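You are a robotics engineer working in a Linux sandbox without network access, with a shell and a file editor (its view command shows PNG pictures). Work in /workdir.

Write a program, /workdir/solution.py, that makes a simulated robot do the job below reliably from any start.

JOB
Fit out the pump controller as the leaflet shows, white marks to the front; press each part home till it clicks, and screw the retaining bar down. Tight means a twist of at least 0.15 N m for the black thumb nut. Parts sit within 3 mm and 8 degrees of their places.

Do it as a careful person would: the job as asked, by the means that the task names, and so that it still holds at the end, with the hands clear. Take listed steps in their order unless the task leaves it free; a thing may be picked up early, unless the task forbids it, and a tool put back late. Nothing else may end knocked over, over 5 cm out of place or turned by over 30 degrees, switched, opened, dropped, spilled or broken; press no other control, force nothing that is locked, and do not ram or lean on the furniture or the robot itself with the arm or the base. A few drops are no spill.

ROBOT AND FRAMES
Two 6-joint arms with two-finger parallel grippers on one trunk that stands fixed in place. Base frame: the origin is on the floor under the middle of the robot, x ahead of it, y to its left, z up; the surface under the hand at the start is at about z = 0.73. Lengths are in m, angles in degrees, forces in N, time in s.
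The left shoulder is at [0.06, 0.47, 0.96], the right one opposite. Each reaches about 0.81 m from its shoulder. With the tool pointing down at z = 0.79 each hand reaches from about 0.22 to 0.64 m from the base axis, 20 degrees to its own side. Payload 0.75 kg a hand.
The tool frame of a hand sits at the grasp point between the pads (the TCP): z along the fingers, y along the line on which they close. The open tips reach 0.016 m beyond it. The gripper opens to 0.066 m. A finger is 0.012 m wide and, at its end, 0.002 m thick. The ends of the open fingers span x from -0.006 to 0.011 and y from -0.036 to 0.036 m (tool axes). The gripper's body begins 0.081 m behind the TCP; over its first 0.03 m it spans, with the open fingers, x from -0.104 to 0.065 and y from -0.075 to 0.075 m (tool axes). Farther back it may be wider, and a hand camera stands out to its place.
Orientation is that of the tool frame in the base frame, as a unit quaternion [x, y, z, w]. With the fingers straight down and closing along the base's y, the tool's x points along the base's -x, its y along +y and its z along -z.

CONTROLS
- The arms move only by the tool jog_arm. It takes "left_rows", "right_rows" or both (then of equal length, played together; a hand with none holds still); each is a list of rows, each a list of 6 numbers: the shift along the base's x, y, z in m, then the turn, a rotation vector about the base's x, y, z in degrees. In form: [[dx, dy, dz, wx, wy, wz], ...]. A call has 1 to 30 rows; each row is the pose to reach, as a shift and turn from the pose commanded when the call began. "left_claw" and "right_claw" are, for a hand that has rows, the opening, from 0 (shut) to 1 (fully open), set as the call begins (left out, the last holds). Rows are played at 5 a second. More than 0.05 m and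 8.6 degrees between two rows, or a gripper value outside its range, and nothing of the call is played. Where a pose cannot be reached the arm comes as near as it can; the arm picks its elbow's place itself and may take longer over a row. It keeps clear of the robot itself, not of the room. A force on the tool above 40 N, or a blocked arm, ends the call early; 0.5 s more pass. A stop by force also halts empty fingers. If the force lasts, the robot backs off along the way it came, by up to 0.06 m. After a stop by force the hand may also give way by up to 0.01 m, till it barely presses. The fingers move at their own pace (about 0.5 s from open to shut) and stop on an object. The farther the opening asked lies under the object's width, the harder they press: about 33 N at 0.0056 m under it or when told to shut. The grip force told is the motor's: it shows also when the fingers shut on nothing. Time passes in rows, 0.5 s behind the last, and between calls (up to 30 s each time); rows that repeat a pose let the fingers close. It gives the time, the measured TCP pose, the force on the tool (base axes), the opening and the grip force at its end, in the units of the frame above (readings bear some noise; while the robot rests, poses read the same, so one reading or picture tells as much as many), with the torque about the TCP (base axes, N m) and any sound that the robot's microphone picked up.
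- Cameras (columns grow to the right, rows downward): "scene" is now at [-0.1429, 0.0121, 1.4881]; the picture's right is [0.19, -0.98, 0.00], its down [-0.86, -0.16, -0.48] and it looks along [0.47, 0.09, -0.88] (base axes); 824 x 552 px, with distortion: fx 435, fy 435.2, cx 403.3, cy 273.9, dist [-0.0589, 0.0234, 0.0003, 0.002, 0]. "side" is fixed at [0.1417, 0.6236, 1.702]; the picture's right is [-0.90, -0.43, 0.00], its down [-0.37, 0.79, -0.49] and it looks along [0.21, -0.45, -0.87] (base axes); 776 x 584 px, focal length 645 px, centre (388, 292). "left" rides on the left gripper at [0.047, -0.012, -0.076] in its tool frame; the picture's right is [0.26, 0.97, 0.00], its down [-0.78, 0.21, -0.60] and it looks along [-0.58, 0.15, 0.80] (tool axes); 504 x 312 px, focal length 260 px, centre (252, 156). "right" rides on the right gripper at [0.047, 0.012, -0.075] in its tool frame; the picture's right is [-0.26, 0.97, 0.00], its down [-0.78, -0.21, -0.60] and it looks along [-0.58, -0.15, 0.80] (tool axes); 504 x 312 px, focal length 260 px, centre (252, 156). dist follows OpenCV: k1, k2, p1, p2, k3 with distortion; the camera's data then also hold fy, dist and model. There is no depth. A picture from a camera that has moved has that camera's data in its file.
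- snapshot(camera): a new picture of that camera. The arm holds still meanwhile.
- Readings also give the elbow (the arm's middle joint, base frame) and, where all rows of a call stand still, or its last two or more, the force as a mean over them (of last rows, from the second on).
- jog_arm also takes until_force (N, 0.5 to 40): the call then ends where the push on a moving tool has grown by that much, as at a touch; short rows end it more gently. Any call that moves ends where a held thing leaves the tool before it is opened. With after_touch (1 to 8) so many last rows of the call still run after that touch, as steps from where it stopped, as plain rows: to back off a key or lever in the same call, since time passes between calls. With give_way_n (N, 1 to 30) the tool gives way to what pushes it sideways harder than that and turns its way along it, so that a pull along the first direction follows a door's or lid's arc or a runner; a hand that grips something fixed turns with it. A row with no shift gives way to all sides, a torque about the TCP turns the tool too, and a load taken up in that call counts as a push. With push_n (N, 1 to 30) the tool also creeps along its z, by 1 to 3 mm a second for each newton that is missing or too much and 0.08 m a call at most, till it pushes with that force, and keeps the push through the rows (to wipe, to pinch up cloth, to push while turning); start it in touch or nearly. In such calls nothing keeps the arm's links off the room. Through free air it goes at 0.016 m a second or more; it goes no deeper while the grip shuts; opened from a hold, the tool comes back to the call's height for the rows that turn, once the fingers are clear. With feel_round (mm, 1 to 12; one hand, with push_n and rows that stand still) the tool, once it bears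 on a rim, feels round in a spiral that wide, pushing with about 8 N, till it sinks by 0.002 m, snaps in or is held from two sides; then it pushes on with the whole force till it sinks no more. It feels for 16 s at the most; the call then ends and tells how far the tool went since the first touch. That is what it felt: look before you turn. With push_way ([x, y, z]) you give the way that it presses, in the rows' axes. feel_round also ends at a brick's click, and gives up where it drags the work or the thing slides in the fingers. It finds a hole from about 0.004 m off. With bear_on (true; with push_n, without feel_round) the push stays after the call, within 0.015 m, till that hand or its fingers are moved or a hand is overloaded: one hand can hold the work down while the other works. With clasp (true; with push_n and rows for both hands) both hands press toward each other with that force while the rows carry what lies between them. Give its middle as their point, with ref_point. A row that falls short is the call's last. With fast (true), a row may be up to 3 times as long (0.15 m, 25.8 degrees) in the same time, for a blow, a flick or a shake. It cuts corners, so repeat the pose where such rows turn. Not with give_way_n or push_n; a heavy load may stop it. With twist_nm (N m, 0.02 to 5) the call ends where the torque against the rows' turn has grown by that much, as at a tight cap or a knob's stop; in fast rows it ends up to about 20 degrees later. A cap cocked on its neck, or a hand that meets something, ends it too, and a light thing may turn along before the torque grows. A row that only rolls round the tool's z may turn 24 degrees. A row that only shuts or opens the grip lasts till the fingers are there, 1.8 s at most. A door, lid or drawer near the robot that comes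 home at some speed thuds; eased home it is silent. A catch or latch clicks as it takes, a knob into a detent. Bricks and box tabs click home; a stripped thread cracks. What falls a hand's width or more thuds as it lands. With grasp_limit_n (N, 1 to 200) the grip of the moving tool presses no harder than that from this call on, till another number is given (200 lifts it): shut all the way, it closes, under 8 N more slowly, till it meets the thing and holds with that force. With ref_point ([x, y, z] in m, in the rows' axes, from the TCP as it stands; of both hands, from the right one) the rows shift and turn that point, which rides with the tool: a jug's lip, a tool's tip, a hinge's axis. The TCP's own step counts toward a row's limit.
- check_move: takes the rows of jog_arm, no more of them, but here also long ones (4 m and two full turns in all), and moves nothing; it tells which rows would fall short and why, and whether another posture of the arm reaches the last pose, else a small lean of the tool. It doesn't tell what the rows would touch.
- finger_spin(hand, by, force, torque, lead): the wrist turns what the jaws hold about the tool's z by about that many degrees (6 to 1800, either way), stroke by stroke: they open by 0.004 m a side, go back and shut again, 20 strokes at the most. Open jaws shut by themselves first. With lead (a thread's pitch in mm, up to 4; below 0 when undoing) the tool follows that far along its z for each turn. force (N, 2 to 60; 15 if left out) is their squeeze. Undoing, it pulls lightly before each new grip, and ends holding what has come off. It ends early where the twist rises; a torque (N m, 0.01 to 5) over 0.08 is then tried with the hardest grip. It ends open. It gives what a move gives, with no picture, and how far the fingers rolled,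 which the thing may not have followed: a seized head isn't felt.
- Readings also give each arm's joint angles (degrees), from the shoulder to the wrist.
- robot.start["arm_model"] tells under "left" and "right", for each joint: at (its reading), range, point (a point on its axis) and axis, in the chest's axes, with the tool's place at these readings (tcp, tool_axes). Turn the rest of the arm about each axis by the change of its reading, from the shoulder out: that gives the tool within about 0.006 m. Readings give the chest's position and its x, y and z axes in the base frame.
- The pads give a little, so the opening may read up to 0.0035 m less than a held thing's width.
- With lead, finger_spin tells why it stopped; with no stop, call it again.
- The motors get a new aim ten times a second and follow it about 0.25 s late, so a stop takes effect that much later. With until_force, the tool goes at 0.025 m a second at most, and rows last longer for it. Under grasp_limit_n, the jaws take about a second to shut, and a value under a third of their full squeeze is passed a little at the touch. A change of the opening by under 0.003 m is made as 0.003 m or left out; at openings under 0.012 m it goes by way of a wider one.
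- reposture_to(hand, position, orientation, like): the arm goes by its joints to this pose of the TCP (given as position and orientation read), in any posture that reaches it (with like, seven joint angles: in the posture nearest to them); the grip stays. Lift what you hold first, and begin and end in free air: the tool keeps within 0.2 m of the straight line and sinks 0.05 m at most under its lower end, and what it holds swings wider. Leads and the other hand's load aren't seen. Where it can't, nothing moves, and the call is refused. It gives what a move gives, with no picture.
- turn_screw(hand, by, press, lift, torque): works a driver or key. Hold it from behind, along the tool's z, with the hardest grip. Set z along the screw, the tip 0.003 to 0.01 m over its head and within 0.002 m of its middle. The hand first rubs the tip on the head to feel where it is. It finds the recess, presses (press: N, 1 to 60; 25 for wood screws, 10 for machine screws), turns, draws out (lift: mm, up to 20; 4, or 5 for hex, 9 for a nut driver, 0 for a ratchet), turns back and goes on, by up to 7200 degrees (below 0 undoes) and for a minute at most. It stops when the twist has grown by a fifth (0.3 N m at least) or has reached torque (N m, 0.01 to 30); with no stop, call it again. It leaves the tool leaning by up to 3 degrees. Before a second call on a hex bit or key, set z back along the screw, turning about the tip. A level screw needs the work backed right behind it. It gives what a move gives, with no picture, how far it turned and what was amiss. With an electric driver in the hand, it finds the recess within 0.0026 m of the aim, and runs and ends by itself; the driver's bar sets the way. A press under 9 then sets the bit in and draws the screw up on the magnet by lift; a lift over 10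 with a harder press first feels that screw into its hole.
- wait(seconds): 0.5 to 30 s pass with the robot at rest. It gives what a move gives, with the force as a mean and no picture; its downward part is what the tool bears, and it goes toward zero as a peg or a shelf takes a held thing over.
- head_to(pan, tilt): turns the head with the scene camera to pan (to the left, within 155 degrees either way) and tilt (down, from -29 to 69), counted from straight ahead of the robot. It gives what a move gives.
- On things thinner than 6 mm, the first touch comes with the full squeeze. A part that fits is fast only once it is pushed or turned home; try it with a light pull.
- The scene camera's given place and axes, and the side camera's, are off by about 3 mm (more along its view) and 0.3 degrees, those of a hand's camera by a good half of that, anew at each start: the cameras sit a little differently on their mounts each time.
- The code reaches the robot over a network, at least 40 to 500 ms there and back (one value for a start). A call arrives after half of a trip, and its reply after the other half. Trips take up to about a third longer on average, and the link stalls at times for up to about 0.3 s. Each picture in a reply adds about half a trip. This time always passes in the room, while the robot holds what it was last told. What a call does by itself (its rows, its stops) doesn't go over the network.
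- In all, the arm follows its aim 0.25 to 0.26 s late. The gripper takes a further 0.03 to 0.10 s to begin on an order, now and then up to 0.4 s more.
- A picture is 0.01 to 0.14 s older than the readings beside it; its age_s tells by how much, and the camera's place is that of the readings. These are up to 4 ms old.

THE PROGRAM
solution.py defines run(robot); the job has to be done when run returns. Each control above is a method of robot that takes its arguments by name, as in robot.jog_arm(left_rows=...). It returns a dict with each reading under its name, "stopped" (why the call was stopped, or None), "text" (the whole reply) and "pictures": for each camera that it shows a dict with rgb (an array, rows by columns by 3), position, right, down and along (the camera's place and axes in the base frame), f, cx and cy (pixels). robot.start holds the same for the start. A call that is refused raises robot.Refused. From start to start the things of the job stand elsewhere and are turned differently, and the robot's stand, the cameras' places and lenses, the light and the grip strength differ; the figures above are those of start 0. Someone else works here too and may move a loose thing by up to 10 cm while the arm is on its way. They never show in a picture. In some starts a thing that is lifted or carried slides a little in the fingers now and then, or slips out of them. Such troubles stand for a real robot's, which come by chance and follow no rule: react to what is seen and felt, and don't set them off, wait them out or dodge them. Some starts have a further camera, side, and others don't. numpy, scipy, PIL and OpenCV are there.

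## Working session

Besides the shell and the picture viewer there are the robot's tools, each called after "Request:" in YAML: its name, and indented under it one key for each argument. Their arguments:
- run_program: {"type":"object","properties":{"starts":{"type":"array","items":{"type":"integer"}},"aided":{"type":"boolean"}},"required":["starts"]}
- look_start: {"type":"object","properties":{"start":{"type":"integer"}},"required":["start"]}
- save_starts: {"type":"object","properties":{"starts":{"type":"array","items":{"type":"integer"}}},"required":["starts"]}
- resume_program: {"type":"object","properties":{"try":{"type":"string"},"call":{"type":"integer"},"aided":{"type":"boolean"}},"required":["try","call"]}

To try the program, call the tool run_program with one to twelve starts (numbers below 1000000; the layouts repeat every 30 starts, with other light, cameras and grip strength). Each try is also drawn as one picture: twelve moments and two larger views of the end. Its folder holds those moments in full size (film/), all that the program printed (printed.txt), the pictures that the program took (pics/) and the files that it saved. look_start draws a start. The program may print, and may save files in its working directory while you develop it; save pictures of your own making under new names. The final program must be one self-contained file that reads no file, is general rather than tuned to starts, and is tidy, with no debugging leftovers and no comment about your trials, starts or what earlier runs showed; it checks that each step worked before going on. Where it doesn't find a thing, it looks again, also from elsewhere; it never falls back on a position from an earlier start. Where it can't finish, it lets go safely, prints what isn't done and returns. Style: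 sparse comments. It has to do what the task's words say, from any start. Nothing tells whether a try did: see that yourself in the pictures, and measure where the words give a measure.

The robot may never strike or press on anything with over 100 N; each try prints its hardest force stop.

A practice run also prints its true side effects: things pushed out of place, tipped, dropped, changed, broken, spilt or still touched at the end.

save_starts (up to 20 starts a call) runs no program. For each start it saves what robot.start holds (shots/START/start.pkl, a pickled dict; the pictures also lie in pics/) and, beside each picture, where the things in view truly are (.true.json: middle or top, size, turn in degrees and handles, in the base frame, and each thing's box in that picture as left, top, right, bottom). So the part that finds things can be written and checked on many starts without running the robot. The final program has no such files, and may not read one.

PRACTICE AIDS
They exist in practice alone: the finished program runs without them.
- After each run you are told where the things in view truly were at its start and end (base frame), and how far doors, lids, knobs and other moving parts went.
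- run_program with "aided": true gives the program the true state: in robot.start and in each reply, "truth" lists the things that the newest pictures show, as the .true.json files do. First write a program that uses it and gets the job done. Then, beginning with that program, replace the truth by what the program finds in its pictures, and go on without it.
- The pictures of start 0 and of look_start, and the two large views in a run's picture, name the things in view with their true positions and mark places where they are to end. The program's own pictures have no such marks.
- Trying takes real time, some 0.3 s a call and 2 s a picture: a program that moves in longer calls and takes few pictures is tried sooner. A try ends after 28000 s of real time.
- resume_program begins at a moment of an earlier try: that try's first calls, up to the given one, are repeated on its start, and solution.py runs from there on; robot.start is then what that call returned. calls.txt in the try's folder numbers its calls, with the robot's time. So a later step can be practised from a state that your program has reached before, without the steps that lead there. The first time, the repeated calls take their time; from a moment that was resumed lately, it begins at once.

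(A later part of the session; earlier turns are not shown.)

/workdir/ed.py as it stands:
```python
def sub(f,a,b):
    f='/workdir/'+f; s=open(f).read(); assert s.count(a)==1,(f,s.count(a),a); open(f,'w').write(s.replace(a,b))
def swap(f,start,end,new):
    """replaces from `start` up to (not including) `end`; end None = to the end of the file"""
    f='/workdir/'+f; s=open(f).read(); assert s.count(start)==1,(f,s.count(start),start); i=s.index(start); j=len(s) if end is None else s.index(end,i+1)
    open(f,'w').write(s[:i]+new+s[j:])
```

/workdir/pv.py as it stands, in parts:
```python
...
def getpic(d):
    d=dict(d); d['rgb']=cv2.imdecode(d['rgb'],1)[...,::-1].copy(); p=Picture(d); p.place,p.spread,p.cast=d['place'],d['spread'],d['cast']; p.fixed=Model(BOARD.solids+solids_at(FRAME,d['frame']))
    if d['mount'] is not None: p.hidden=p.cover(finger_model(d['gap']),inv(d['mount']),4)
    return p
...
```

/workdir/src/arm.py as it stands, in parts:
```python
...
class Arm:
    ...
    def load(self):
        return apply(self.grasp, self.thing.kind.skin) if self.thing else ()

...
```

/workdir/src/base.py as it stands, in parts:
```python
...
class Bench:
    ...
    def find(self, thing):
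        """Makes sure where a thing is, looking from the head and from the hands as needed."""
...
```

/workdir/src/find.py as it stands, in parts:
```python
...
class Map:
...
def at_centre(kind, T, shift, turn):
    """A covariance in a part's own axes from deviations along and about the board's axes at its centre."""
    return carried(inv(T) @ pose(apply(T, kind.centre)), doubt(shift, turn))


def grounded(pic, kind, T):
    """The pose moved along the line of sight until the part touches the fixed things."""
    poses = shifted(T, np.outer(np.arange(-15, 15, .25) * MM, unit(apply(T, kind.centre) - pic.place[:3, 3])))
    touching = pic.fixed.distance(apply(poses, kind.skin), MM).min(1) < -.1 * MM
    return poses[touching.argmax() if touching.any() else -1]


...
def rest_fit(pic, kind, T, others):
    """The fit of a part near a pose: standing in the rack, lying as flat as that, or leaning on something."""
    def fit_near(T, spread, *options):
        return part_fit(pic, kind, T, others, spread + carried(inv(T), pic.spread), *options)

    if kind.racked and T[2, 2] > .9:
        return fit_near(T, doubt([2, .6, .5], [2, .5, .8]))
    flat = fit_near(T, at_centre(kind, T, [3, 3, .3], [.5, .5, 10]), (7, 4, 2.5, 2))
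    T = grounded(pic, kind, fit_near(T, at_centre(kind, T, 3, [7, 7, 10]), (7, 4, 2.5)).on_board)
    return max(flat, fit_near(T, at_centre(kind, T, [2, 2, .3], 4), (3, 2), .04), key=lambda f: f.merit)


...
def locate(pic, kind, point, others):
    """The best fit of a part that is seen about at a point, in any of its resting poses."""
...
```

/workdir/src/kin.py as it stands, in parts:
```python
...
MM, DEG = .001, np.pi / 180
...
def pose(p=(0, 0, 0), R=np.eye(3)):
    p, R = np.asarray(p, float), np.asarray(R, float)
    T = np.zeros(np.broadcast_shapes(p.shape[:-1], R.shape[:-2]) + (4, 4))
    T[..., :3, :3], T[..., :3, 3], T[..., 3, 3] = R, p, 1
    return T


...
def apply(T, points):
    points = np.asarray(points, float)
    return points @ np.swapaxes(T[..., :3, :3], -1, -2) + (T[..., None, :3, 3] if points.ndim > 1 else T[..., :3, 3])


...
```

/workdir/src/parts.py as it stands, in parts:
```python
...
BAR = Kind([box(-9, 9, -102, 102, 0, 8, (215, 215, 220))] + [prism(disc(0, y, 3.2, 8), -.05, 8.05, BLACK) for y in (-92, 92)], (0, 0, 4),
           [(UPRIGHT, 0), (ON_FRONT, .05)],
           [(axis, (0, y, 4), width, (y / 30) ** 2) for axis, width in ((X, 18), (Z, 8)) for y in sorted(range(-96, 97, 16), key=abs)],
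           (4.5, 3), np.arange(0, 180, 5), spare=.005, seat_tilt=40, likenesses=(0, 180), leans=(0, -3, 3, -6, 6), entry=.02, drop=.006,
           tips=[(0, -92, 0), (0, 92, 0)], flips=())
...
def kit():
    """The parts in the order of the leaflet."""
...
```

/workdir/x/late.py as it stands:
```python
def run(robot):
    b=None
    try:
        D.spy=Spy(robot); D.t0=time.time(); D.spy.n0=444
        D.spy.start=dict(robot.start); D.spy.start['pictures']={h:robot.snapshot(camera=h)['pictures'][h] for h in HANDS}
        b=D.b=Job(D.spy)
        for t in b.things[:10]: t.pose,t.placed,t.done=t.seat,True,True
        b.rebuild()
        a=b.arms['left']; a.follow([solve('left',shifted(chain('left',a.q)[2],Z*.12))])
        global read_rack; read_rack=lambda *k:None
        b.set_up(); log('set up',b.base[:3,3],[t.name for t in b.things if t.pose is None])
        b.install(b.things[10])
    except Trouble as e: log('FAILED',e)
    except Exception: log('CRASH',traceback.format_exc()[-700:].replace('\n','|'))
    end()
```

```bash
cd /workdir && cat runs/066_start134/log.txt | cut -c1-220 && python - <<'E'
import pickle,numpy as np
R=pickle.load(open('/workdir/runs/066_start134/dev.pkl','rb'))
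for i,(n,k,a) in enumerate(R['calls']):
    if n!='snapshot': print(R['n0']+i+1,n,len(k.get('left_rows',[])),k.get('left_claw'),a.get('left_position'),a.get('left_force'),a.get('left_finger_gap'),a.get('stopped'),[l for l in a.get('text','').split('\n') if l.startswith('heard')])
E
```

```text
 450   15 set up [-0.39 -0.2  -0.74] []
 457   31   confirm p3 retaining bar True 0.82 0.95 1.26 [-106.7  315.7    9.3] up [1. 0. 0.]
 457   49 plan retaining bar 1500 inf
 459   69   confirm p4 retaining bar True 0.70 0.96 1.15 [-108.1  315.6    9.5] up [1.   0.01 0.  ]
 463   80 stopped stopped in row 3 (left hand): the force on the tool passed its limit at 68 N (the readings are from after the stop); the commanded pose is now the measured one
 466   90   confirm p5 retaining bar True 0.82 0.92 1.27 [-110.7  310.5   16.6] up [-0.06 -0.03  1.  ]
 466   90 picked False 12.90 0.00
 469   97   confirm p6 retaining bar True 0.83 0.81 1.23 [-110.7  308.7   17.2] up [-0.06 -0.02  1.  ]
 469   97 plan retaining bar 0 3.93 L w18 c0.3 7>5(seat)
 471  107   confirm p7 retaining bar True 0.76 0.90 1.21 [-110.5  310.1   17.1] up [-0.06 -0.01  1.  ]
 477  120   study p8 firm 0.71 1.61 0.72 moved 1.24  gap 17.2 
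 477  120 picked True 17.20 32.60
 477  120 plan retaining bar 0 3.60 L w18 c0.0 -1>5(seat)
 479  128   study p9 firm 0.76 0.65 0.77 moved 0.61  gap 17.2 [-3.6  1.1 37.5 -0.2  0.8  0.1]
 479  128 ## point over retaining bar
 481  132   study p10 firm 0.78 0.14 0.79 moved 0.55  gap 17.2 [ 0.4  1.3 21.8  0.4  0.1  0.1]
 484  138   study p11 firm 0.78 0.07 0.79 moved 0.19  gap 17.2 [-0.3  0.7 23.6  0.2 -0.1 -0.2]
 486  141   study p12 firm 0.79 0.06 0.79 moved 0.15  gap 17.2 [-0.2 -0.6 22.3  0.  -0.  -0.1]
 489  146   study p13 firm 0.79 0.06 0.80 moved 0.18  gap 17.2 [-0.2 -0.2 21.7  0.   0.2  0.1]
 489  146  lined [-0.2 -0.2 21.7  0.   0.2  0.1]
 491  181 stopped stopped in row 3 (left hand): it sank and bears again, or is held from two sides; the commanded pose is now the measured one
 491  181   feel [ 1.7  2.2  5.9 -0.2  0.3 -0. ] [-2.6  1.   1.8] ['the left tool went since the first touch: [0.0012, 0.0027, -0.0143]', 'stopped in row 3 (left hand): it sank and bears again, or is held from two sides;
 493  191   frame 0.72 576 0.91 [0.1 0.  0. ] 0.33
 493  191   study p14 firm 0.75 0.44 0.77 moved 0.72  gap 17.2 [-0.7  1.2 10.5 -0.2  0.5 -0.2]
 495  204   study p15 firm 0.76 0.24 0.77 moved 0.55  gap 17.2 [-0.6  1.   5.   0.5  0.4 -0.2]
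 495  204  IN True [-0.6  1.   5.   0.5  0.4 -0.2] 5.74
 498  218 ## point released
 499  219   rise p16 retaining bar 3.29 0.77 [-0.2 -0.   3.3  0.8 -0.2 -0.1]
 499  219 ## point done retaining bar
 499  219 ## point end
445 jog_arm 5 None [0.2893, 0.5258, 0.9336] [0.8, -0.9, -4.1] 0.023 None []
446 reposture_to 0 None [0.2695, 0.4408, 1.0726] [0.9, 0.9, -2.3] 0.023 None []
447 reposture_to 0 None [0.2696, 0.4407, 1.0729] [1.1, -0.2, -4.1] 0.023 None []
448 head_to 0 None [0.2693, 0.4406, 1.0731] [1.3, -0.1, -3.3] 0.023 None []
451 jog_arm 7 None [0.3515, 0.3653, 0.9392] [0.0, 0.1, 2.9] 0.023 None []
452 jog_arm 1 1.0 [0.3514, 0.3645, 0.9374] [1.7, -0.8, 2.0] 0.0659 None []
454 jog_arm 5 None [0.3476, 0.4063, 0.8742] [0.6, 0.4, 2.2] 0.0659 None []
456 jog_arm 5 None [0.2889, 0.4941, 0.9411] [5.8, 0.0, -0.9] 0.0659 None []
458 jog_arm 8 0.7575757575757576 [0.283, 0.5186, 0.8027] [1.3, -0.3, 3.6] 0.0499 None []
460 jog_arm 5 0.196969696969697 [0.2911, 0.5198, 0.7807] [-1.1, -0.3, 3.1] 0.0133 None []
461 reposture_to 0 None [0.2816, 0.5183, 0.7757] [3.1, -0.6, 4.9] 0.0133 None []
462 reposture_to 0 None [0.282, 0.5191, 0.7765] [-0.2, -0.3, -5.8] 0.0129 None []
463 jog_arm 5 None [0.2839, 0.52, 0.7754] [-0.5, -0.1, 4.7] 0.0137 stopped in row 3 (left hand): the force on the tool passed its limit at 68 N (the readings are from after the stop); the commanded pose is now the measured one []
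464 jog_arm 1 0.196969696969697 [0.2838, 0.52, 0.7754] [-0.8, -0.8, 4.7] 0.0133 None []
465 jog_arm 7 None [0.2858, 0.5198, 0.8226] [0.1, 0.4, -5.6] 0.0129 None []
467 jog_arm 5 None [0.2849, 0.4939, 0.9393] [2.8, 0.3, -2.5] 0.0129 None []
468 jog_arm 1 1.0 [0.2852, 0.4941, 0.9409] [-1.1, -0.2, -2.9] 0.0659 None []
470 jog_arm 30 0.7575757575757576 [0.2859, 0.5263, 0.8123] [0.4, 1.3, 3.8] 0.0499 None []
472 jog_arm 5 0.3484848484848485 [0.285, 0.5226, 0.7867] [0.8, 1.0, 3.0] 0.023 None []
473 reposture_to 0 None [0.2825, 0.5225, 0.7854] [3.9, 1.5, -4.4] 0.023 None []
474 jog_arm 5 None [0.2821, 0.5192, 0.7646] [1.7, -0.2, 4.3] 0.023 None []
475 jog_arm 1 0.0 [0.2818, 0.5192, 0.7644] [-0.3, 1.6, 6.8] 0.0172 None []
476 jog_arm 5 None [0.2791, 0.5183, 0.7928] [0.2, -0.1, -6.8] 0.0172 None []
478 jog_arm 14 None [0.4259, 0.2794, 0.9039] [-5.8, 2.7, -0.5] 0.0172 None []
480 jog_arm 3 None [0.4306, 0.2795, 0.8888] [1.1, 0.7, 2.1] 0.0172 None []
482 reposture_to 0 None [0.4297, 0.2786, 0.8881] [5.2, -3.0, -4.6] 0.0172 None []
483 reposture_to 0 None [0.4299, 0.2794, 0.8903] [4.8, -1.0, -4.6] 0.0172 None []
485 reposture_to 0 None [0.4301, 0.2783, 0.8895] [-4.3, 2.5, 0.9] 0.0172 None []
487 reposture_to 0 None [0.4292, 0.2783, 0.8905] [2.0, -1.2, -5.1] 0.0172 None []
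488 reposture_to 0 None [0.4299, 0.278, 0.8886] [-1.7, 1.4, 1.3] 0.0172 None []
490 jog_arm 5 None [0.4304, 0.2783, 0.8867] [-0.3, -1.2, 11.4] 0.0172 None []
491 jog_arm 3 None [0.4316, 0.2807, 0.8725] [-2.6, 1.0, 1.8] 0.0172 stopped in row 3 (left hand): it sank and bears again, or is held from two sides; the commanded pose is now the measured one []
492 jog_arm 6 None [0.4297, 0.2804, 0.877] [4.0, -1.1, -6.4] 0.0172 None []
494 jog_arm 5 None [0.4297, 0.2801, 0.8715] [4.4, -0.8, 5.9] 0.0172 None []
496 jog_arm 1 0.3484848484848485 [0.4308, 0.2802, 0.8718] [0.1, -0.2, -0.3] 0.023 None []
497 jog_arm 5 None [0.4286, 0.2803, 0.9013] [1.1, 0.1, -3.7] 0.023 None []
498 reposture_to 0 None [0.4288, 0.2799, 0.9016] [1.8, -0.6, -1.9] 0.023 None []
```

```bash
cd /workdir && export OMP_NUM_THREADS=1 && grep -n "^BOARD\|^GROUND\|^FIXED" -A3 src/place.py | head -30 && python - <<'E'
from ed import sub
sub('src/find.py', """    flat = fit_near(T, at_centre(kind, T, [3, 3, .3], [.5, .5, 10]), (7, 4, 2.5, 2))
""", """    if kind is BAR:  # it may bridge its rests
        T = grounded(pic, kind, T)
    flat = fit_near(T, at_centre(kind, T, [3, 3, .3], [.5, .5, 10]), (7, 4, 2.5, 2))
""")
E
python build.py x/dev.py && cat > t40.py <<'E'
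from t5 import *
import glob
R=load('066_start134'); K=kit()
for k in (3,4,5,6,7):
    d=R['pics'][k]; p=getpic(d); T=d['show'][-1][1]; c=apply(T,BAR.centre); others=[(p.fixed,pose())]
    for f in rest_fit(p,BAR,T,others),locate(p,BAR,c,others): print(k,(c/MM).round(1),'->',(apply(f.on_board,BAR.centre)/MM).round(1),f.on_board[2,:3].round(2),'%.2f'%f.merit)
for run in sorted(glob.glob('runs/059_start12[0-2]')):
    R=load(run[5:])
    for k,d in enumerate(R['pics']):
        if 'conf' in d['tag'] and d['show'][-1][0]==10:
            p=getpic(d); T=d['show'][-1][1]; f=rest_fit(p,BAR,K[10].stands[0],[(p.fixed,pose())])
            print(run[-3:],k,(apply(T,BAR.centre)/MM).round(1),'->',(apply(f.on_board,BAR.centre)/MM).round(1),'%.2f'%f.merit)
E
timeout 100 python t40.py; python build.py x/dev.py x/late.py
```

```text
54:BOARD, FRAME = Model(board_solids()), Model(frame_solids())
55:FIXED, GROUND = Model(BOARD.solids + FRAME.solids), Model(BOARD.solids[:3] + FRAME.solids[:2])
2307 lines
3 [-106.7  315.7    9.3] -> [-106.8  311.7   24.7] [ 1.   -0.09 -0.01] 1.27
3 [-106.7  315.7    9.3] -> [-106.8  310.    20.5] [ 1. -0. -0.] 1.30
4 [-108.1  315.6    9.5] -> [-106.8  311.9   20.9] [1.   0.01 0.  ] 1.19
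4 [-108.1  315.6    9.5] -> [-106.8  304.7   20.6] [1. 0. 0.] 1.22
5 [-110.7  310.5   16.6] -> [-110.5  309.4   17.7] [-0.06 -0.03  1.  ] 1.28
5 [-110.7  310.5   16.6] -> [-110.5  308.9   15.6] [-0. -0.  1.] 1.29
6 [-110.7  308.7   17.2] -> [-110.6  308.6   17.8] [-0.06 -0.02  1.  ] 1.23
6 [-110.7  308.7   17.2] -> [-110.6  308.3   15.9] [-0. -0.  1.] 1.24
7 [-110.5  310.1   17.1] -> [-110.5  310.    16.8] [-0.06 -0.01  1.  ] 1.22
7 [-110.5  310.1   17.1] -> [-110.2  307.7   15.8] [-0. -0.  1.] 1.22
120 115 [-105.   310.1   15.9] -> [-105.   309.9   15.6] 1.26
120 116 [-105.4  310.4   15.9] -> [-105.4  310.9   15.6] 1.24
121 133 [-104.6  310.7   18.5] -> [-104.7  310.3   18.2] 1.19
121 134 [-105.4  309.3   17.5] -> [-105.4  310.9   15.6] 1.16
121 138 [-104.5  309.2   15.7] -> [-104.5  308.7   15.6] 1.26
121 139 [-104.   308.4   15.7] -> [-104.   306.9   15.6] 1.24
122 161 [-105.1  310.1   15.9] -> [-105.1  310.    15.7] 1.29
122 162 [-105.3  310.3   15.9] -> [-105.4  310.6   15.6] 1.23
2324 lines
```

Request:
resume_program:
  try: "runs/065_start134"
  call: 444

```text
start 134: the program ran to its end; ended at 1097 s after 57 calls; force stops 0; side effects: none; picture: runs/067_start134/film.png
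truly, at the start (base frame, m): retaining bar middle [0.287, 0.51, 0.756], turned -90.0 degrees; red plug-in card middle [0.417, 0.464, 0.793], turned -90.0 degrees; yellow plug-in card middle [0.417, 0.599, 0.793], turned -90.0 degrees; blue plug-in card middle [0.417, 0.511, 0.793], turned 90.0 degrees; black plug-in card middle [0.417, 0.419, 0.793], turned -90.0 degrees; orange plug-in card middle [0.417, 0.554, 0.793], turned -90.0 degrees; supply module middle [0.521, -0.164, 0.76], turned 19.0 degrees; amber relay middle [0.243, 0.06, 0.75], turned 96.0 degrees; amber relay middle [0.42, -0.076, 0.75], turned 25.0 degrees; green terminal plug middle [0.271, 0.001, 0.748], turned 29.0 degrees; grey terminal plug middle [0.298, -0.091, 0.748], turned 40.0 degrees; black thumb nut middle [0.354, -0.06, 0.747], turned 69.0 degrees; black thumb nut middle [0.436, -0.003, 0.747], turned -154.0 degrees; controller frame middle [0.392, 0.2, 0.807], turned -90.0 degrees; controller kit board middle [0.362, 0.2, 0.745], turned -90.0 degrees
truly, at the end (base frame, m): retaining bar middle [0.431, 0.265, 0.859], turned -90.0 degrees; red plug-in card middle [0.392, 0.328, 0.819], turned -90.0 degrees; yellow plug-in card middle [0.392, 0.296, 0.819], turned -90.0 degrees; blue plug-in card middle [0.391, 0.264, 0.819], turned -90.0 degrees; black plug-in card middle [0.392, 0.232, 0.819], turned -90.0 degrees; orange plug-in card middle [0.391, 0.2, 0.819], turned -90.0 degrees; supply module middle [0.42, 0.12, 0.798], turned -90.0 degrees; amber relay middle [0.392, 0.058, 0.788], turned -90.0 degrees; amber relay middle [0.444, 0.058, 0.788], turned -90.0 degrees; green terminal plug middle [0.337, 0.125, 0.78], turned -90.0 degrees; grey terminal plug middle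 [0.337, 0.065, 0.779], turned -90.0 degrees; black thumb nut middle [0.354, -0.06, 0.747], turned 69.0 degrees; black thumb nut middle [0.436, -0.003, 0.747], turned -154.0 degrees; controller frame middle [0.392, 0.2, 0.807], turned -90.0 degrees; controller kit board middle [0.362, 0.2, 0.745], turned -90.0 degrees; controller leaflet middle [0.707, 0.428, 0.863], turned -90.0 degrees
499 calls 278 s
```

```bash
cd /workdir && cat runs/067_start134/log.txt | cut -c1-200
```

```text
 450   16 set up [-0.39 -0.2  -0.74] []
 457   32   confirm p3 retaining bar True 0.83 0.96 1.32 [-106.9  310.7   23.6] up [ 1.   -0.06 -0.01]
 457   51 plan retaining bar 1500 inf
 459   77   confirm p4 retaining bar True 0.59 0.85 1.01 [-106.4  308.6   20.7] up [ 1. -0. -0.]
 465   91   study p5 firm 0.44 0.32 0.43 moved 0.51  gap 7.0 
 465   91 picked True 7.00 32.90
 465  108 plan retaining bar 1500 inf
 467  138   study p6 firm 0.41 0.36 0.39 moved 0.45  gap 7.0 
 472  161   confirm p7 retaining bar True 0.63 0.80 1.03 [-95.9 309.7  15.2] up [-0.02 -0.    1.  ]
 472  161 plan retaining bar 0 3.99 L w18 c0.3 5>5(seat)
 474  167   confirm p8 retaining bar True 0.80 0.86 1.23 [-94.9 309.7  15.4] up [-0.01 -0.    1.  ]
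 480  180   study p9 firm 0.70 1.01 0.70 moved 1.11  gap 17.2 
 480  180 picked True 17.20 32.80
 480  180 plan retaining bar 0 3.35 L w18 c0.0 -1>5(seat)
 482  187   study p10 firm 0.77 0.19 0.78 moved 0.39  gap 17.2 [ 0.2  2.1 37.   0.1  0.2 -0.3]
 482  187 ## point over retaining bar
 484  191   study p11 firm 0.79 0.34 0.80 moved 0.47  gap 17.2 [ 0.9  1.8 23.6  0.3 -0.  -0. ]
 487  196   study p12 firm 0.80 0.10 0.81 moved 0.32  gap 17.2 [-0.5  0.4 23.   0.2  0.  -0.1]
 489  200   study p13 firm 0.80 0.06 0.79 moved 0.24  gap 17.2 [-0.2 -0.5 23.2  0.1 -0.1 -0.1]
 489  200  lined [-0.2 -0.5 23.2  0.1 -0.1 -0.1]
 491  243 stopped stopped in row 3 (left hand): it sank and bears again, or is held from two sides; the commanded pose is now the measured one
 491  243   feel [ 1.4 -0.7  4.4 -0.2 -0.9  0.5] [-0.4  0.5  1. ] ['the left tool went since the first touch: [0.0012, 0.0002, -0.0038]', 'stopped in row 3 (left hand): it sank and bears again, or is 
 493  253   frame 0.73 594 0.25 [-0.1  0.1 -0.1] 0.32
 493  253   study p14 LOOSE 0.73 0.44 0.79 moved 5.63 [-0.2 -2.3  1.  -2.2  0.5 -0.4] gap 17.2 [-0.6 -2.4 11.2 -2.   0.5  0.2]
 495  266   study p15 firm 0.67 0.86 0.69 moved 0.91  gap 17.2 [ 0.7 -2.3  6.7 -0.1 -0.4 -0.4]
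 495  266  IN True [ 0.7 -2.3  6.7 -0.1 -0.4 -0.4] 6.80
 498  277 ## point released
 499  278   rise p16 retaining bar 0.67 0.80 [0.8 0.1 0.7 0.7 1.2 0.4]
 499  278 ## point done retaining bar
 499  278 ## point end
```

```bash
cd /workdir && export OMP_NUM_THREADS=1 && python build.py && python -c "import solution" && diff old/solution_065.py solution.py; grep -n "print(\|open(\|pickle\|truth" solution.py; python -m pyflakes solution.py 2>&1 | head; cp solution.py old/solution_068.py
```

```text
2171 lines
871a872,875
>     def righted(self, T):
>         """The same pose, told with the top upward where both faces of the part are alike."""
>         return T if self.flips or T[2, 2] >= 0 else T @ pose(self.centre, rot(Y, 180)) @ pose(-self.centre)
> 
907,908c911,913
<            [(UPRIGHT, 0), (ON_FRONT, .05)], [(X, (0, y, 4), 18, (y / 30) ** 2) for y in range(-96, 97, 16)], (4.5, 3), np.arange(0, 180, 5),
<            spare=.005, seat_tilt=40, likenesses=(0, 180), leans=(0, -3, 3, -6, 6), entry=.02, drop=.006,
---
>            [(UPRIGHT, 0), (ON_FRONT, .05)],
>            [(axis, (0, y, 4), width, (y / 30) ** 2) for axis, width in ((X, 18), (Z, 8)) for y in sorted(range(-96, 97, 16), key=abs)],
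>            (4.5, 3), np.arange(0, 180, 5), spare=.005, seat_tilt=40, likenesses=(0, 180), leans=(0, -3, 3, -6, 6), entry=.02, drop=.006,
1087a1093,1094
>     if kind is BAR:  # it may bridge its rests
>         T = grounded(pic, kind, T)
1213,1215c1220
<     if not kind.flips and T[2, 2] < 0:  # both its faces are alike
<         T = T @ pose(kind.centre, rot(Y, 180)) @ pose(-kind.centre)
<     return max([(merit, T)] + [joint_fit(pics, kind, T @ flip, others) for flip in kind.flips], key=lambda f: f[0])
---
>     return max([(merit, kind.righted(T))] + [joint_fit(pics, kind, T @ flip, others) for flip in kind.flips], key=lambda f: f[0])
1518c1523
<         self.last += (self.goals[:, 2, :1, None] / .05) ** 2
---
>         self.last += (self.goals[:, 2, :1, None] / .05) ** 2 + (self.goals[:, 0, :1, None] < 0)
1579a1585,1589
>         if self.kind is BAR:
>             costs, P = self.topplings()
>             if np.isfinite(costs).any():
>                 place, arm, hold = np.unravel_index(costs.argmin(), costs.shape)
>                 return self.arms[arm], self.holds[hold], self.widths[hold], P[place], False
1581a1592,1598
>     def topplings(self):
>         """The costs and the poses for letting the bar down slanted, best on its rests, so that it falls off its edge."""
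>         flat = self.places(100)
>         P = self.kind.resting(flat[:, None, :3, :3] @ rot(Y, np.array([40, -40, 140, -140])), flat[:, None, :3, 3]).reshape(-1, 4, 4)
>         on_board = np.repeat(flat[:, 2, 3] < .005, 4)
>         return self.first + self.rate(P, True, 50, FALL) + 6 * on_board[:, None, None], P
> 
1726c1743
<             arm.thing, thing.pose = None, arm.tool @ arm.grasp
---
>             arm.thing, thing.pose = None, thing.kind.righted(arm.tool @ arm.grasp)
1739a1757
>             thing.rough |= thing.kind is BAR
2168:        print('Stopped: %s.' % trouble)
2171:    print('Not done: %s.' % ', '.join(left) if left else 'All parts are fitted and both nuts are tight.')
python3.13: No module named pyflakes
```

Request:
run_program:
  starts: [144,145,146,147,148,149,150,151,152,153]

```text
start 144: the program ran to its end; ended at 1476 s after 762 calls; force stops 0; side effects: none; picture: runs/068_start144/film.png
truly, at the start (base frame, m): retaining bar middle [0.287, 0.46, 0.756], turned -90.0 degrees; red plug-in card middle [0.417, 0.414, 0.793], turned -90.0 degrees; yellow plug-in card middle [0.417, 0.549, 0.793], turned -90.0 degrees; blue plug-in card middle [0.417, 0.461, 0.793], turned 90.0 degrees; black plug-in card middle [0.417, 0.369, 0.793], turned -90.0 degrees; orange plug-in card middle [0.417, 0.504, 0.793], turned -90.0 degrees; supply module middle [0.343, -0.27, 0.76], turned -50.0 degrees; amber relay middle [0.242, 0.007, 0.75], turned -169.0 degrees; amber relay middle [0.452, -0.155, 0.762], turned 0.0 degrees; green terminal plug middle [0.369, -0.203, 0.748], turned 80.0 degrees; grey terminal plug middle [0.404, -0.077, 0.748], turned -177.0 degrees; black thumb nut middle [0.334, -0.125, 0.747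], turned 115.0 degrees; black thumb nut middle [0.27, -0.175, 0.747], turned 59.0 degrees; controller frame middle [0.392, 0.15, 0.807], turned -90.0 degrees; controller kit board middle [0.362, 0.15, 0.745], turned -90.0 degrees; controller leaflet middle [0.707, 0.378, 0.863], turned -90.0 degrees
truly, at the end (base frame, m): retaining bar middle [0.427, 0.215, 0.859], turned -90.0 degrees; red plug-in card middle [0.389, 0.278, 0.819], turned -89.0 degrees; yellow plug-in card middle [0.39, 0.246, 0.819], turned -89.0 degrees; blue plug-in card middle [0.39, 0.214, 0.819], turned -89.0 degrees; black plug-in card middle [0.39, 0.182, 0.819], turned -90.0 degrees; orange plug-in card middle [0.39, 0.15, 0.819], turned -90.0 degrees; supply module middle [0.419, 0.07, 0.798], turned -90.0 degrees; amber relay middle [0.444, 0.009, 0.787], turned -89.0 degrees; amber relay middle [0.391, 0.008, 0.788], turned -90.0 degrees; green terminal plug middle [0.336, 0.075, 0.779], turned -90.0 degrees; grey terminal plug middle [0.337, 0.015, 0.779], turned -90.0 degrees; black thumb nut middle [0.429, 0.122, 0.87], turned 92.0 degrees; black thumb nut middle [0.428, 0.306, 0.87], turned 29.0 degrees; controller frame middle [0.391, 0.15, 0.807], turned -90.0 degrees
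All parts are fitted and both nuts are tight.

start 145: the program ran to its end; ended at 1562 s after 749 calls; force stops 2, the hardest at 41 N; side effects: none; picture: runs/068_start145/film.png
truly, at the start (base frame, m): retaining bar middle [0.287, 0.46, 0.756], turned -90.0 degrees; red plug-in card middle [0.417, 0.414, 0.793], turned -90.0 degrees; yellow plug-in card middle [0.417, 0.549, 0.793], turned -90.0 degrees; blue plug-in card middle [0.417, 0.461, 0.793], turned 90.0 degrees; black plug-in card middle [0.417, 0.369, 0.793], turned -90.0 degrees; orange plug-in card middle [0.417, 0.504, 0.793], turned -90.0 degrees; supply module middle [0.506, -0.305, 0.757], turned -90.0 degrees; amber relay middle [0.333, -0.188, 0.75], turned 2.0 degrees; amber relay middle [0.379, -0.2, 0.75], turned -82.0 degrees; green terminal plug middle [0.331, -0.065, 0.748], turned -167.0 degrees; grey terminal plug middle [0.25, -0.015, 0.748], turned -28.0 degrees; black thumb nut middle [0.33, -0.119, 0.747], turned -45.0 degrees; black thumb nut middle [0.255, -0.199, 0.747], turned 158.0 degrees; controller frame middle [0.392, 0.15, 0.807], turned -90.0 degrees; controller kit board middle [0.362, 0.15, 0.745], turned -90.0 degrees; controller leaflet middle [0.707, 0.378, 0.863], turned -90.0 degrees
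truly, at the end (base frame, m): retaining bar middle [0.431, 0.213, 0.859], turned -90.0 degrees; red plug-in card middle [0.393, 0.277, 0.819], turned -90.0 degrees; yellow plug-in card middle [0.392, 0.245, 0.819], turned -90.0 degrees; blue plug-in card middle [0.393, 0.213, 0.819], turned -90.0 degrees; black plug-in card middle [0.392, 0.181, 0.819], turned -90.0 degrees; orange plug-in card middle [0.393, 0.149, 0.819], turned -90.0 degrees; supply module middle [0.421, 0.07, 0.798], turned -90.0 degrees; amber relay middle [0.445, 0.007, 0.788], turned -91.0 degrees; amber relay middle [0.393, 0.008, 0.788], turned -90.0 degrees; green terminal plug middle [0.338, 0.074, 0.779], turned -90.0 degrees; grey terminal plug middle [0.338, 0.015, 0.779], turned -90.0 degrees; black thumb nut middle [0.431, 0.122, 0.87], turned -72.0 degrees; black thumb nut middle [0.431, 0.306, 0.87], turned 132.0 degrees; controller frame middle [0.393, 0.15, 0.807], turned -90.0 degrees
All parts are fitted and both nuts are tight.

start 146: the program ran to its end; ended at 1446 s after 766 calls; force stops 4, the hardest at 53 N; side effects: none; picture: runs/068_start146/film.png
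truly, at the start (base frame, m): retaining bar middle [0.287, 0.31, 0.756], turned -90.0 degrees; red plug-in card middle [0.417, 0.264, 0.793], turned -90.0 degrees; yellow plug-in card middle [0.417, 0.399, 0.793], turned -90.0 degrees; blue plug-in card middle [0.417, 0.311, 0.793], turned 90.0 degrees; black plug-in card middle [0.417, 0.219, 0.793], turned -90.0 degrees; orange plug-in card middle [0.417, 0.354, 0.793], turned -90.0 degrees; supply module middle [0.45, -0.461, 0.756], turned -90.0 degrees; amber relay middle [0.263, -0.021, 0.75], turned 156.0 degrees; amber relay middle [0.413, -0.325, 0.75], turned 38.0 degrees; green terminal plug middle [0.289, -0.332, 0.748], turned -13.0 degrees; grey terminal plug middle [0.339, -0.214, 0.748], turned -18.0 degrees; black thumb nut middle [0.343, -0.284, 0.747], turned 116.0 degrees; black thumb nut middle [0.259, -0.23, 0.747], turned -28.0 degrees; controller frame middle [0.392, 0.0, 0.807], turned -90.0 degrees; controller kit board middle [0.362, 0.0, 0.745], turned -90.0 degrees; yellow measuring lead middle [0.662, -0.472, 0.732]
truly, at the end (base frame, m): retaining bar middle [0.43, 0.064, 0.859], turned -90.0 degrees; red plug-in card middle [0.392, 0.128, 0.819], turned -90.0 degrees; yellow plug-in card middle [0.391, 0.096, 0.819], turned -90.0 degrees; blue plug-in card middle [0.392, 0.064, 0.819], turned -90.0 degrees; black plug-in card middle [0.392, 0.032, 0.819], turned -90.0 degrees; orange plug-in card middle [0.392, 0.0, 0.819], turned -90.0 degrees; supply module middle [0.42, -0.08, 0.798], turned -90.0 degrees; amber relay middle [0.392, -0.142, 0.788], turned -89.0 degrees; amber relay middle [0.444, -0.142, 0.788], turned -89.0 degrees; green terminal plug middle [0.337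, -0.075, 0.779], turned -89.0 degrees; grey terminal plug middle [0.337, -0.135, 0.779], turned -90.0 degrees; black thumb nut middle [0.429, 0.156, 0.87], turned 84.0 degrees; black thumb nut middle [0.43, -0.028, 0.87], turned 43.0 degrees
All parts are fitted and both nuts are tight.

start 147: the program ran to its end; ended at 2049 s after 1026 calls; force stops 6, the hardest at 40 N; side effects: none; picture: runs/068_start147/film.png
truly, at the start (base frame, m): retaining bar middle [0.287, 0.41, 0.756], turned -90.0 degrees; red plug-in card middle [0.417, 0.364, 0.793], turned -90.0 degrees; yellow plug-in card middle [0.417, 0.499, 0.793], turned -90.0 degrees; blue plug-in card middle [0.417, 0.411, 0.793], turned 90.0 degrees; black plug-in card middle [0.417, 0.319, 0.793], turned -90.0 degrees; orange plug-in card middle [0.417, 0.454, 0.793], turned -90.0 degrees; supply module middle [0.487, -0.349, 0.758], turned -90.0 degrees; amber relay middle [0.263, -0.055, 0.75], turned 97.0 degrees; amber relay middle [0.391, -0.102, 0.75], turned 58.0 degrees; green terminal plug middle [0.291, -0.243, 0.748], turned -77.0 degrees; grey terminal plug middle [0.353, -0.257, 0.748], turned -73.0 degrees; black thumb nut middle [0.283, 0.057, 0.747], turned 53.0 degrees; black thumb nut middle [0.411, -0.163, 0.747], turned -82.0 degrees; controller frame middle [0.392, 0.1, 0.807], turned -90.0 degrees; controller kit board middle [0.362, 0.1, 0.745], turned -90.0 degrees; controller leaflet middle [0.707, 0.328, 0.863], turned -90.0 degrees
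truly, at the end (base frame, m): retaining bar middle [0.41, 0.205, 0.859], turned -89.0 degrees; red plug-in card middle [0.372, 0.267, 0.819], turned -89.0 degrees; yellow plug-in card middle [0.372, 0.235, 0.819], turned -89.0 degrees; blue plug-in card middle [0.373, 0.203, 0.819], turned -89.0 degrees; black plug-in card middle [0.373, 0.171, 0.819], turned -89.0 degrees; orange plug-in card middle [0.374, 0.139, 0.819], turned -89.0 degrees; supply module middle [0.404, 0.06, 0.798], turned -89.0 degrees; amber relay middle [0.377, -0.002, 0.788], turned -89.0 degrees; amber relay middle [0.429, -0.002, 0.788], turned -89.0 degrees; green terminal plug middle [0.321, 0.063, 0.779], turned -90.0 degrees; grey terminal plug middle [0.322, 0.003, 0.78], turned -89.0 degrees; black thumb nut middle [0.413, 0.112, 0.874], turned 9.0 degrees; black thumb nut middle [0.409, 0.296, 0.87], turned -82.0 degrees
Stopped: no way was found to bring the right thumb nut to its place.
Not done: right thumb nut.

start 148: the program ran to its end; ended at 1388 s after 726 calls; force stops 0; side effects: none; picture: runs/068_start148/film.png
truly, at the start (base frame, m): retaining bar middle [0.287, 0.41, 0.756], turned -90.0 degrees; red plug-in card middle [0.417, 0.364, 0.793], turned -90.0 degrees; yellow plug-in card middle [0.417, 0.499, 0.793], turned -90.0 degrees; blue plug-in card middle [0.417, 0.411, 0.793], turned 90.0 degrees; black plug-in card middle [0.417, 0.319, 0.793], turned -90.0 degrees; orange plug-in card middle [0.417, 0.454, 0.793], turned -90.0 degrees; supply module middle [0.448, -0.374, 0.755], turned -93.0 degrees; amber relay middle [0.416, -0.111, 0.75], turned -114.0 degrees; amber relay middle [0.306, -0.156, 0.75], turned 77.0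 degrees; green terminal plug middle [0.252, -0.053, 0.748], turned -156.0 degrees; grey terminal plug middle [0.248, -0.175, 0.748], turned -126.0 degrees; black thumb nut middle [0.247, 0.012, 0.747], turned 77.0 degrees; black thumb nut middle [0.335, -0.11, 0.747], turned -151.0 degrees; controller frame middle [0.392, 0.1, 0.807], turned -90.0 degrees; controller kit board middle [0.362, 0.1, 0.745], turned -90.0 degrees; controller leaflet middle [0.707, 0.328, 0.863], turned -90.0 degrees
truly, at the end (base frame, m): retaining bar middle [0.43, 0.164, 0.859], turned -90.0 degrees; red plug-in card middle [0.391, 0.228, 0.819], turned -90.0 degrees; yellow plug-in card middle [0.391, 0.196, 0.819], turned -90.0 degrees; blue plug-in card middle [0.392, 0.163, 0.819], turned -90.0 degrees; black plug-in card middle [0.391, 0.131, 0.819], turned -90.0 degrees; orange plug-in card middle [0.391, 0.1, 0.819], turned -90.0 degrees; supply module middle [0.419, 0.02, 0.798], turned -90.0 degrees; amber relay middle [0.443, -0.043, 0.788], turned -90.0 degrees; amber relay middle [0.391, -0.043, 0.788], turned -90.0 degrees; green terminal plug middle [0.336, 0.025, 0.779], turned -90.0 degrees; grey terminal plug middle [0.336, -0.035, 0.779], turned -90.0 degrees; black thumb nut middle [0.429, 0.072, 0.87], turned 45.0 degrees; black thumb nut middle [0.43, 0.256, 0.87], turned -174.0 degrees
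All parts are fitted and both nuts are tight.

start 149: the program ran to its end; ended at 1510 s after 762 calls; force stops 0; side effects: none; picture: runs/068_start149/film.png
truly, at the start (base frame, m): retaining bar middle [0.287, 0.46, 0.756], turned -90.0 degrees; red plug-in card middle [0.417, 0.414, 0.793], turned -90.0 degrees; yellow plug-in card middle [0.417, 0.549, 0.793], turned -90.0 degrees; blue plug-in card middle [0.417, 0.461, 0.793], turned 90.0 degrees; black plug-in card middle [0.417, 0.369, 0.793], turned -90.0 degrees; orange plug-in card middle [0.417, 0.504, 0.793], turned -90.0 degrees; supply module middle [0.293, -0.257, 0.76], turned 83.0 degrees; amber relay middle [0.288, 0.144, 0.75], turned -95.0 degrees; amber relay middle [0.33, -0.161, 0.75], turned 41.0 degrees; green terminal plug middle [0.257, -0.076, 0.748], turned -167.0 degrees; grey terminal plug middle [0.328, -0.049, 0.748], turned -158.0 degrees; black thumb nut middle [0.427, -0.129, 0.747], turned 87.0 degrees; black thumb nut middle [0.259, -0.139, 0.747], turned -75.0 degrees; controller frame middle [0.392, 0.15, 0.807], turned -90.0 degrees; controller leaflet middle [0.707, 0.378, 0.863], turned -90.0 degrees; controller kit board middle [0.362, 0.15, 0.745], turned -90.0 degrees
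truly, at the end (base frame, m): retaining bar middle [0.431, 0.214, 0.859], turned -90.0 degrees; red plug-in card middle [0.392, 0.278, 0.819], turned -90.0 degrees; yellow plug-in card middle [0.392, 0.246, 0.819], turned -90.0 degrees; blue plug-in card middle [0.392, 0.214, 0.819], turned -90.0 degrees; black plug-in card middle [0.392, 0.182, 0.819], turned -90.0 degrees; orange plug-in card middle [0.392, 0.15, 0.819], turned -90.0 degrees; supply module middle [0.42, 0.07, 0.798], turned -90.0 degrees; amber relay middle [0.392, 0.008, 0.788], turned -91.0 degrees; amber relay middle [0.444, 0.008, 0.788], turned -90.0 degrees; green terminal plug middle [0.337, 0.075, 0.78], turned -90.0 degrees; grey terminal plug middle [0.337, 0.014, 0.779], turned -90.0 degrees; black thumb nut middle [0.43, 0.306, 0.87], turned 72.0 degrees; black thumb nut middle [0.43, 0.122, 0.87], turned -101.0 degrees; controller frame middle [0.392, 0.15, 0.807], turned -90.0 degrees
All parts are fitted and both nuts are tight.

start 150: the program ran to its end; ended at 1319 s after 704 calls; force stops 0; side effects: none; picture: runs/068_start150/film.png
truly, at the start (base frame, m): retaining bar middle [0.287, 0.41, 0.756], turned -90.0 degrees; red plug-in card middle [0.417, 0.364, 0.793], turned -90.0 degrees; yellow plug-in card middle [0.417, 0.499, 0.793], turned -90.0 degrees; blue plug-in card middle [0.417, 0.411, 0.793], turned 90.0 degrees; black plug-in card middle [0.417, 0.319, 0.793], turned -90.0 degrees; orange plug-in card middle [0.417, 0.454, 0.793], turned -90.0 degrees; supply module middle [0.32, -0.301, 0.76], turned -42.0 degrees; amber relay middle [0.338, -0.108, 0.75], turned 18.0 degrees; amber relay middle [0.241, -0.135, 0.75],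 turned -10.0 degrees; green terminal plug middle [0.292, -0.118, 0.748], turned 179.0 degrees; grey terminal plug middle [0.305, -0.164, 0.748], turned 92.0 degrees; black thumb nut middle [0.254, -0.039, 0.747], turned 102.0 degrees; black thumb nut middle [0.263, 0.069, 0.747], turned 46.0 degrees; controller frame middle [0.392, 0.1, 0.807], turned -90.0 degrees; controller kit board middle [0.362, 0.1, 0.745], turned -90.0 degrees; controller leaflet middle [0.707, 0.328, 0.863], turned -90.0 degrees
truly, at the end (base frame, m): retaining bar middle [0.43, 0.165, 0.859], turned -90.0 degrees; red plug-in card middle [0.392, 0.228, 0.819], turned -90.0 degrees; yellow plug-in card middle [0.391, 0.196, 0.819], turned -90.0 degrees; blue plug-in card middle [0.392, 0.164, 0.819], turned -90.0 degrees; black plug-in card middle [0.391, 0.132, 0.819], turned -90.0 degrees; orange plug-in card middle [0.392, 0.1, 0.819], turned -90.0 degrees; supply module middle [0.42, 0.02, 0.798], turned -90.0 degrees; amber relay middle [0.444, -0.042, 0.788], turned -90.0 degrees; amber relay middle [0.392, -0.042, 0.788], turned -89.0 degrees; green terminal plug middle [0.337, 0.025, 0.78], turned -90.0 degrees; grey terminal plug middle [0.337, -0.035, 0.779], turned -90.0 degrees; black thumb nut middle [0.43, 0.072, 0.87], turned 86.0 degrees; black thumb nut middle [0.43, 0.256, 0.87], turned 19.0 degrees
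All parts are fitted and both nuts are tight.

start 151: the program ran to its end; ended at 1811 s after 837 calls; force stops 0; side effects: none; picture: runs/068_start151/film.png
truly, at the start (base frame, m): retaining bar middle [0.387, 0.31, 0.756], turned -90.0 degrees; red plug-in card middle [0.517, 0.264, 0.793], turned -90.0 degrees; yellow plug-in card middle [0.517, 0.399, 0.793], turned -90.0 degrees; blue plug-in card middle [0.517, 0.311, 0.793], turned 90.0 degrees; black plug-in card middle [0.517, 0.219, 0.793], turned -90.0 degrees; orange plug-in card middle [0.517, 0.354, 0.793], turned -90.0 degrees; supply module middle [0.472, -0.413, 0.76], turned 73.0 degrees; amber relay middle [0.389, -0.328, 0.75], turned -80.0 degrees; amber relay middle [0.504, -0.234, 0.75], turned 171.0 degrees; green terminal plug middle [0.352, -0.019, 0.748], turned -84.0 degrees; grey terminal plug middle [0.545, -0.33, 0.748], turned -169.0 degrees; black thumb nut middle [0.366, -0.177, 0.747], turned -131.0 degrees; black thumb nut middle [0.435, -0.25, 0.747], turned -130.0 degrees; controller frame middle [0.492, 0.0, 0.807], turned -90.0 degrees; controller kit board middle [0.462, 0.0, 0.745], turned -90.0 degrees
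truly, at the end (base frame, m): retaining bar middle [0.531, 0.064, 0.859], turned -90.0 degrees; red plug-in card middle [0.492, 0.128, 0.819], turned -90.0 degrees; yellow plug-in card middle [0.492, 0.096, 0.819], turned -90.0 degrees; blue plug-in card middle [0.492, 0.064, 0.819], turned -90.0 degrees; black plug-in card middle [0.492, 0.032, 0.819], turned -90.0 degrees; orange plug-in card middle [0.492, 0.0, 0.819], turned -90.0 degrees; supply module middle [0.52, -0.08, 0.798], turned -90.0 degrees; amber relay middle [0.544, -0.142, 0.788], turned -90.0 degrees; amber relay middle [0.492, -0.142, 0.788], turned -90.0 degrees; green terminal plug middle [0.437, -0.075, 0.779], turned -90.0 degrees; grey terminal plug middle [0.437, -0.135, 0.779], turned -90.0 degrees; black thumb nut middle [0.53, -0.028, 0.87], turned -150.0 degrees; black thumb nut middle [0.53, 0.156, 0.87], turned -162.0 degrees
All parts are fitted and both nuts are tight.

start 152: the program ran to its end; ended at 1446 s after 699 calls; force stops 0; side effects: none; picture: runs/068_start152/film.png
truly, at the start (base frame, m): retaining bar middle [0.287, 0.41, 0.756], turned -90.0 degrees; red plug-in card middle [0.417, 0.364, 0.793], turned -90.0 degrees; yellow plug-in card middle [0.417, 0.499, 0.793], turned -90.0 degrees; blue plug-in card middle [0.417, 0.411, 0.793], turned 90.0 degrees; black plug-in card middle [0.417, 0.319, 0.793], turned -90.0 degrees; orange plug-in card middle [0.417, 0.454, 0.793], turned -90.0 degrees; supply module middle [0.275, -0.327, 0.76], turned -72.0 degrees; amber relay middle [0.389, -0.24, 0.75], turned -70.0 degrees; amber relay middle [0.402, -0.142, 0.75], turned 169.0 degrees; green terminal plug middle [0.313, -0.158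, 0.748], turned -136.0 degrees; grey terminal plug middle [0.243, -0.239, 0.748], turned 104.0 degrees; black thumb nut middle [0.253, -0.102, 0.747], turned 125.0 degrees; black thumb nut middle [0.316, -0.245, 0.747], turned -143.0 degrees; controller frame middle [0.392, 0.1, 0.807], turned -90.0 degrees; controller kit board middle [0.362, 0.1, 0.745], turned -90.0 degrees
truly, at the end (base frame, m): retaining bar middle [0.431, 0.164, 0.859], turned -90.0 degrees; red plug-in card middle [0.393, 0.227, 0.82], turned -90.0 degrees; yellow plug-in card middle [0.392, 0.195, 0.819], turned -90.0 degrees; blue plug-in card middle [0.392, 0.163, 0.819], turned -90.0 degrees; black plug-in card middle [0.392, 0.131, 0.819], turned -90.0 degrees; orange plug-in card middle [0.392, 0.099, 0.819], turned -90.0 degrees; supply module middle [0.42, 0.019, 0.798], turned -90.0 degrees; amber relay middle [0.444, -0.043, 0.788], turned -90.0 degrees; amber relay middle [0.392, -0.043, 0.788], turned -90.0 degrees; green terminal plug middle [0.337, 0.024, 0.78], turned -90.0 degrees; grey terminal plug middle [0.337, -0.036, 0.779], turned -90.0 degrees; black thumb nut middle [0.43, 0.071, 0.87], turned 99.0 degrees; black thumb nut middle [0.43, 0.255, 0.87], turned -171.0 degrees
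All parts are fitted and both nuts are tight.

start 153: the program ran to its end; ended at 2604 s after 1564 calls; force stops 0; side effects: none; picture: runs/068_start153/film.png
truly, at the start (base frame, m): retaining bar middle [0.487, 0.31, 0.756], turned -90.0 degrees; red plug-in card middle [0.617, 0.264, 0.793], turned -90.0 degrees; yellow plug-in card middle [0.617, 0.399, 0.793], turned -90.0 degrees; blue plug-in card middle [0.617, 0.311, 0.793], turned 90.0 degrees; black plug-in card middle [0.617, 0.219, 0.793], turned -90.0 degrees; orange plug-in card middle [0.617, 0.354, 0.793], turned -90.0 degrees; supply module middle [0.679, -0.381, 0.772], turned -64.0 degrees; amber relay middle [0.619, -0.247, 0.75], turned -77.0 degrees; amber relay middle [0.549, -0.248, 0.75], turned 151.0 degrees; green terminal plug middle [0.478, -0.088, 0.748], turned 124.0 degrees; grey terminal plug middle [0.439, -0.289, 0.748], turned -85.0 degrees; black thumb nut middle [0.505, -0.318, 0.747], turned -96.0 degrees; black thumb nut middle [0.564, -0.35, 0.747], turned -34.0 degrees; controller kit board middle [0.562, 0.0, 0.745], turned -90.0 degrees; controller frame middle [0.592, 0.0, 0.807], turned -90.0 degrees
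truly, at the end (base frame, m): retaining bar middle [0.627, 0.068, 0.859], turned -88.0 degrees; red plug-in card middle [0.586, 0.13, 0.819], turned -88.0 degrees; yellow plug-in card middle [0.587, 0.098, 0.819], turned -88.0 degrees; blue plug-in card middle [0.588, 0.066, 0.819], turned -88.0 degrees; black plug-in card middle [0.589, 0.034, 0.819], turned -88.0 degrees; orange plug-in card middle [0.59, 0.002, 0.819], turned -88.0 degrees; supply module middle [0.621, -0.077, 0.798], turned -88.0 degrees; amber relay middle [0.647, -0.138, 0.787], turned -87.0 degrees; amber relay middle [0.595, -0.139, 0.788], turned -88.0 degrees; green terminal plug middle [0.538, -0.074, 0.78], turned -89.0 degrees; grey terminal plug middle [0.54, -0.135, 0.779], turned -88.0 degrees; black thumb nut middle [0.623, 0.16, 0.87], turned 177.0 degrees; black thumb nut middle [0.629, -0.024, 0.87], turned -108.0 degrees
All parts are fitted and both nuts are tight.
```

```bash
cd /workdir && cmp solution.py old/solution_068.py && cmp solution.py runs/068_start147/solution.py && echo same && ls runs/068_start147/pics | grep png | sort -n | tail -70 | tr '\n' ' '; tail -5 runs/068_start147/calls.txt; cat runs/068_start147/printed.txt
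```

```text
same
915_left.png 917_left.png 919_left.png 922_left.png 925_left.png 928_left.png 933_left.png 935_left.png 936_left.png 943_scene.png 946_left.png 948_left.png 950_left.png 952_left.png 954_left.png 956_scene.png 959_left.png 962_left.png 964_left.png 966_left.png 968_left.png 970_left.png 973_left.png 975_left.png 979_left.png 981_left.png 983_left.png 985_left.png 987_left.png 989_left.png 996_left.png 1006_left.png 1007_left.png 1009_left.png 1011_left.png 1013_left.png 1015_left.png 1018_scene.png 1020_left.png 1022_left.png 1024_left.png 1026_left.png 1028_left.png 1030_left.png 1032_scene.png 1034_left.png 1036_left.png 1038_left.png 1040_left.png 1042_left.png 1044_left.png 1046_left.png 1048_left.png 1050_left.png 1053_scene.png 1055_left.png 1057_left.png 1059_left.png 1061_left.png 1063_left.png 1065_scene.png 1067_left.png 1069_left.png 1071_left.png 1073_left.png 1075_left.png 1077_left.png 1080_scene.png 1082_left.png 1084_left.png 1022 2006.2 s jog_arm
1023 2006.2 s snapshot
1024 2014.2 s jog_arm
1025 2014.3 s snapshot
1026 2049.1 s jog_arm
Stopped: no way was found to bring the right thumb nut to its place.
Not done: right thumb nut.
```

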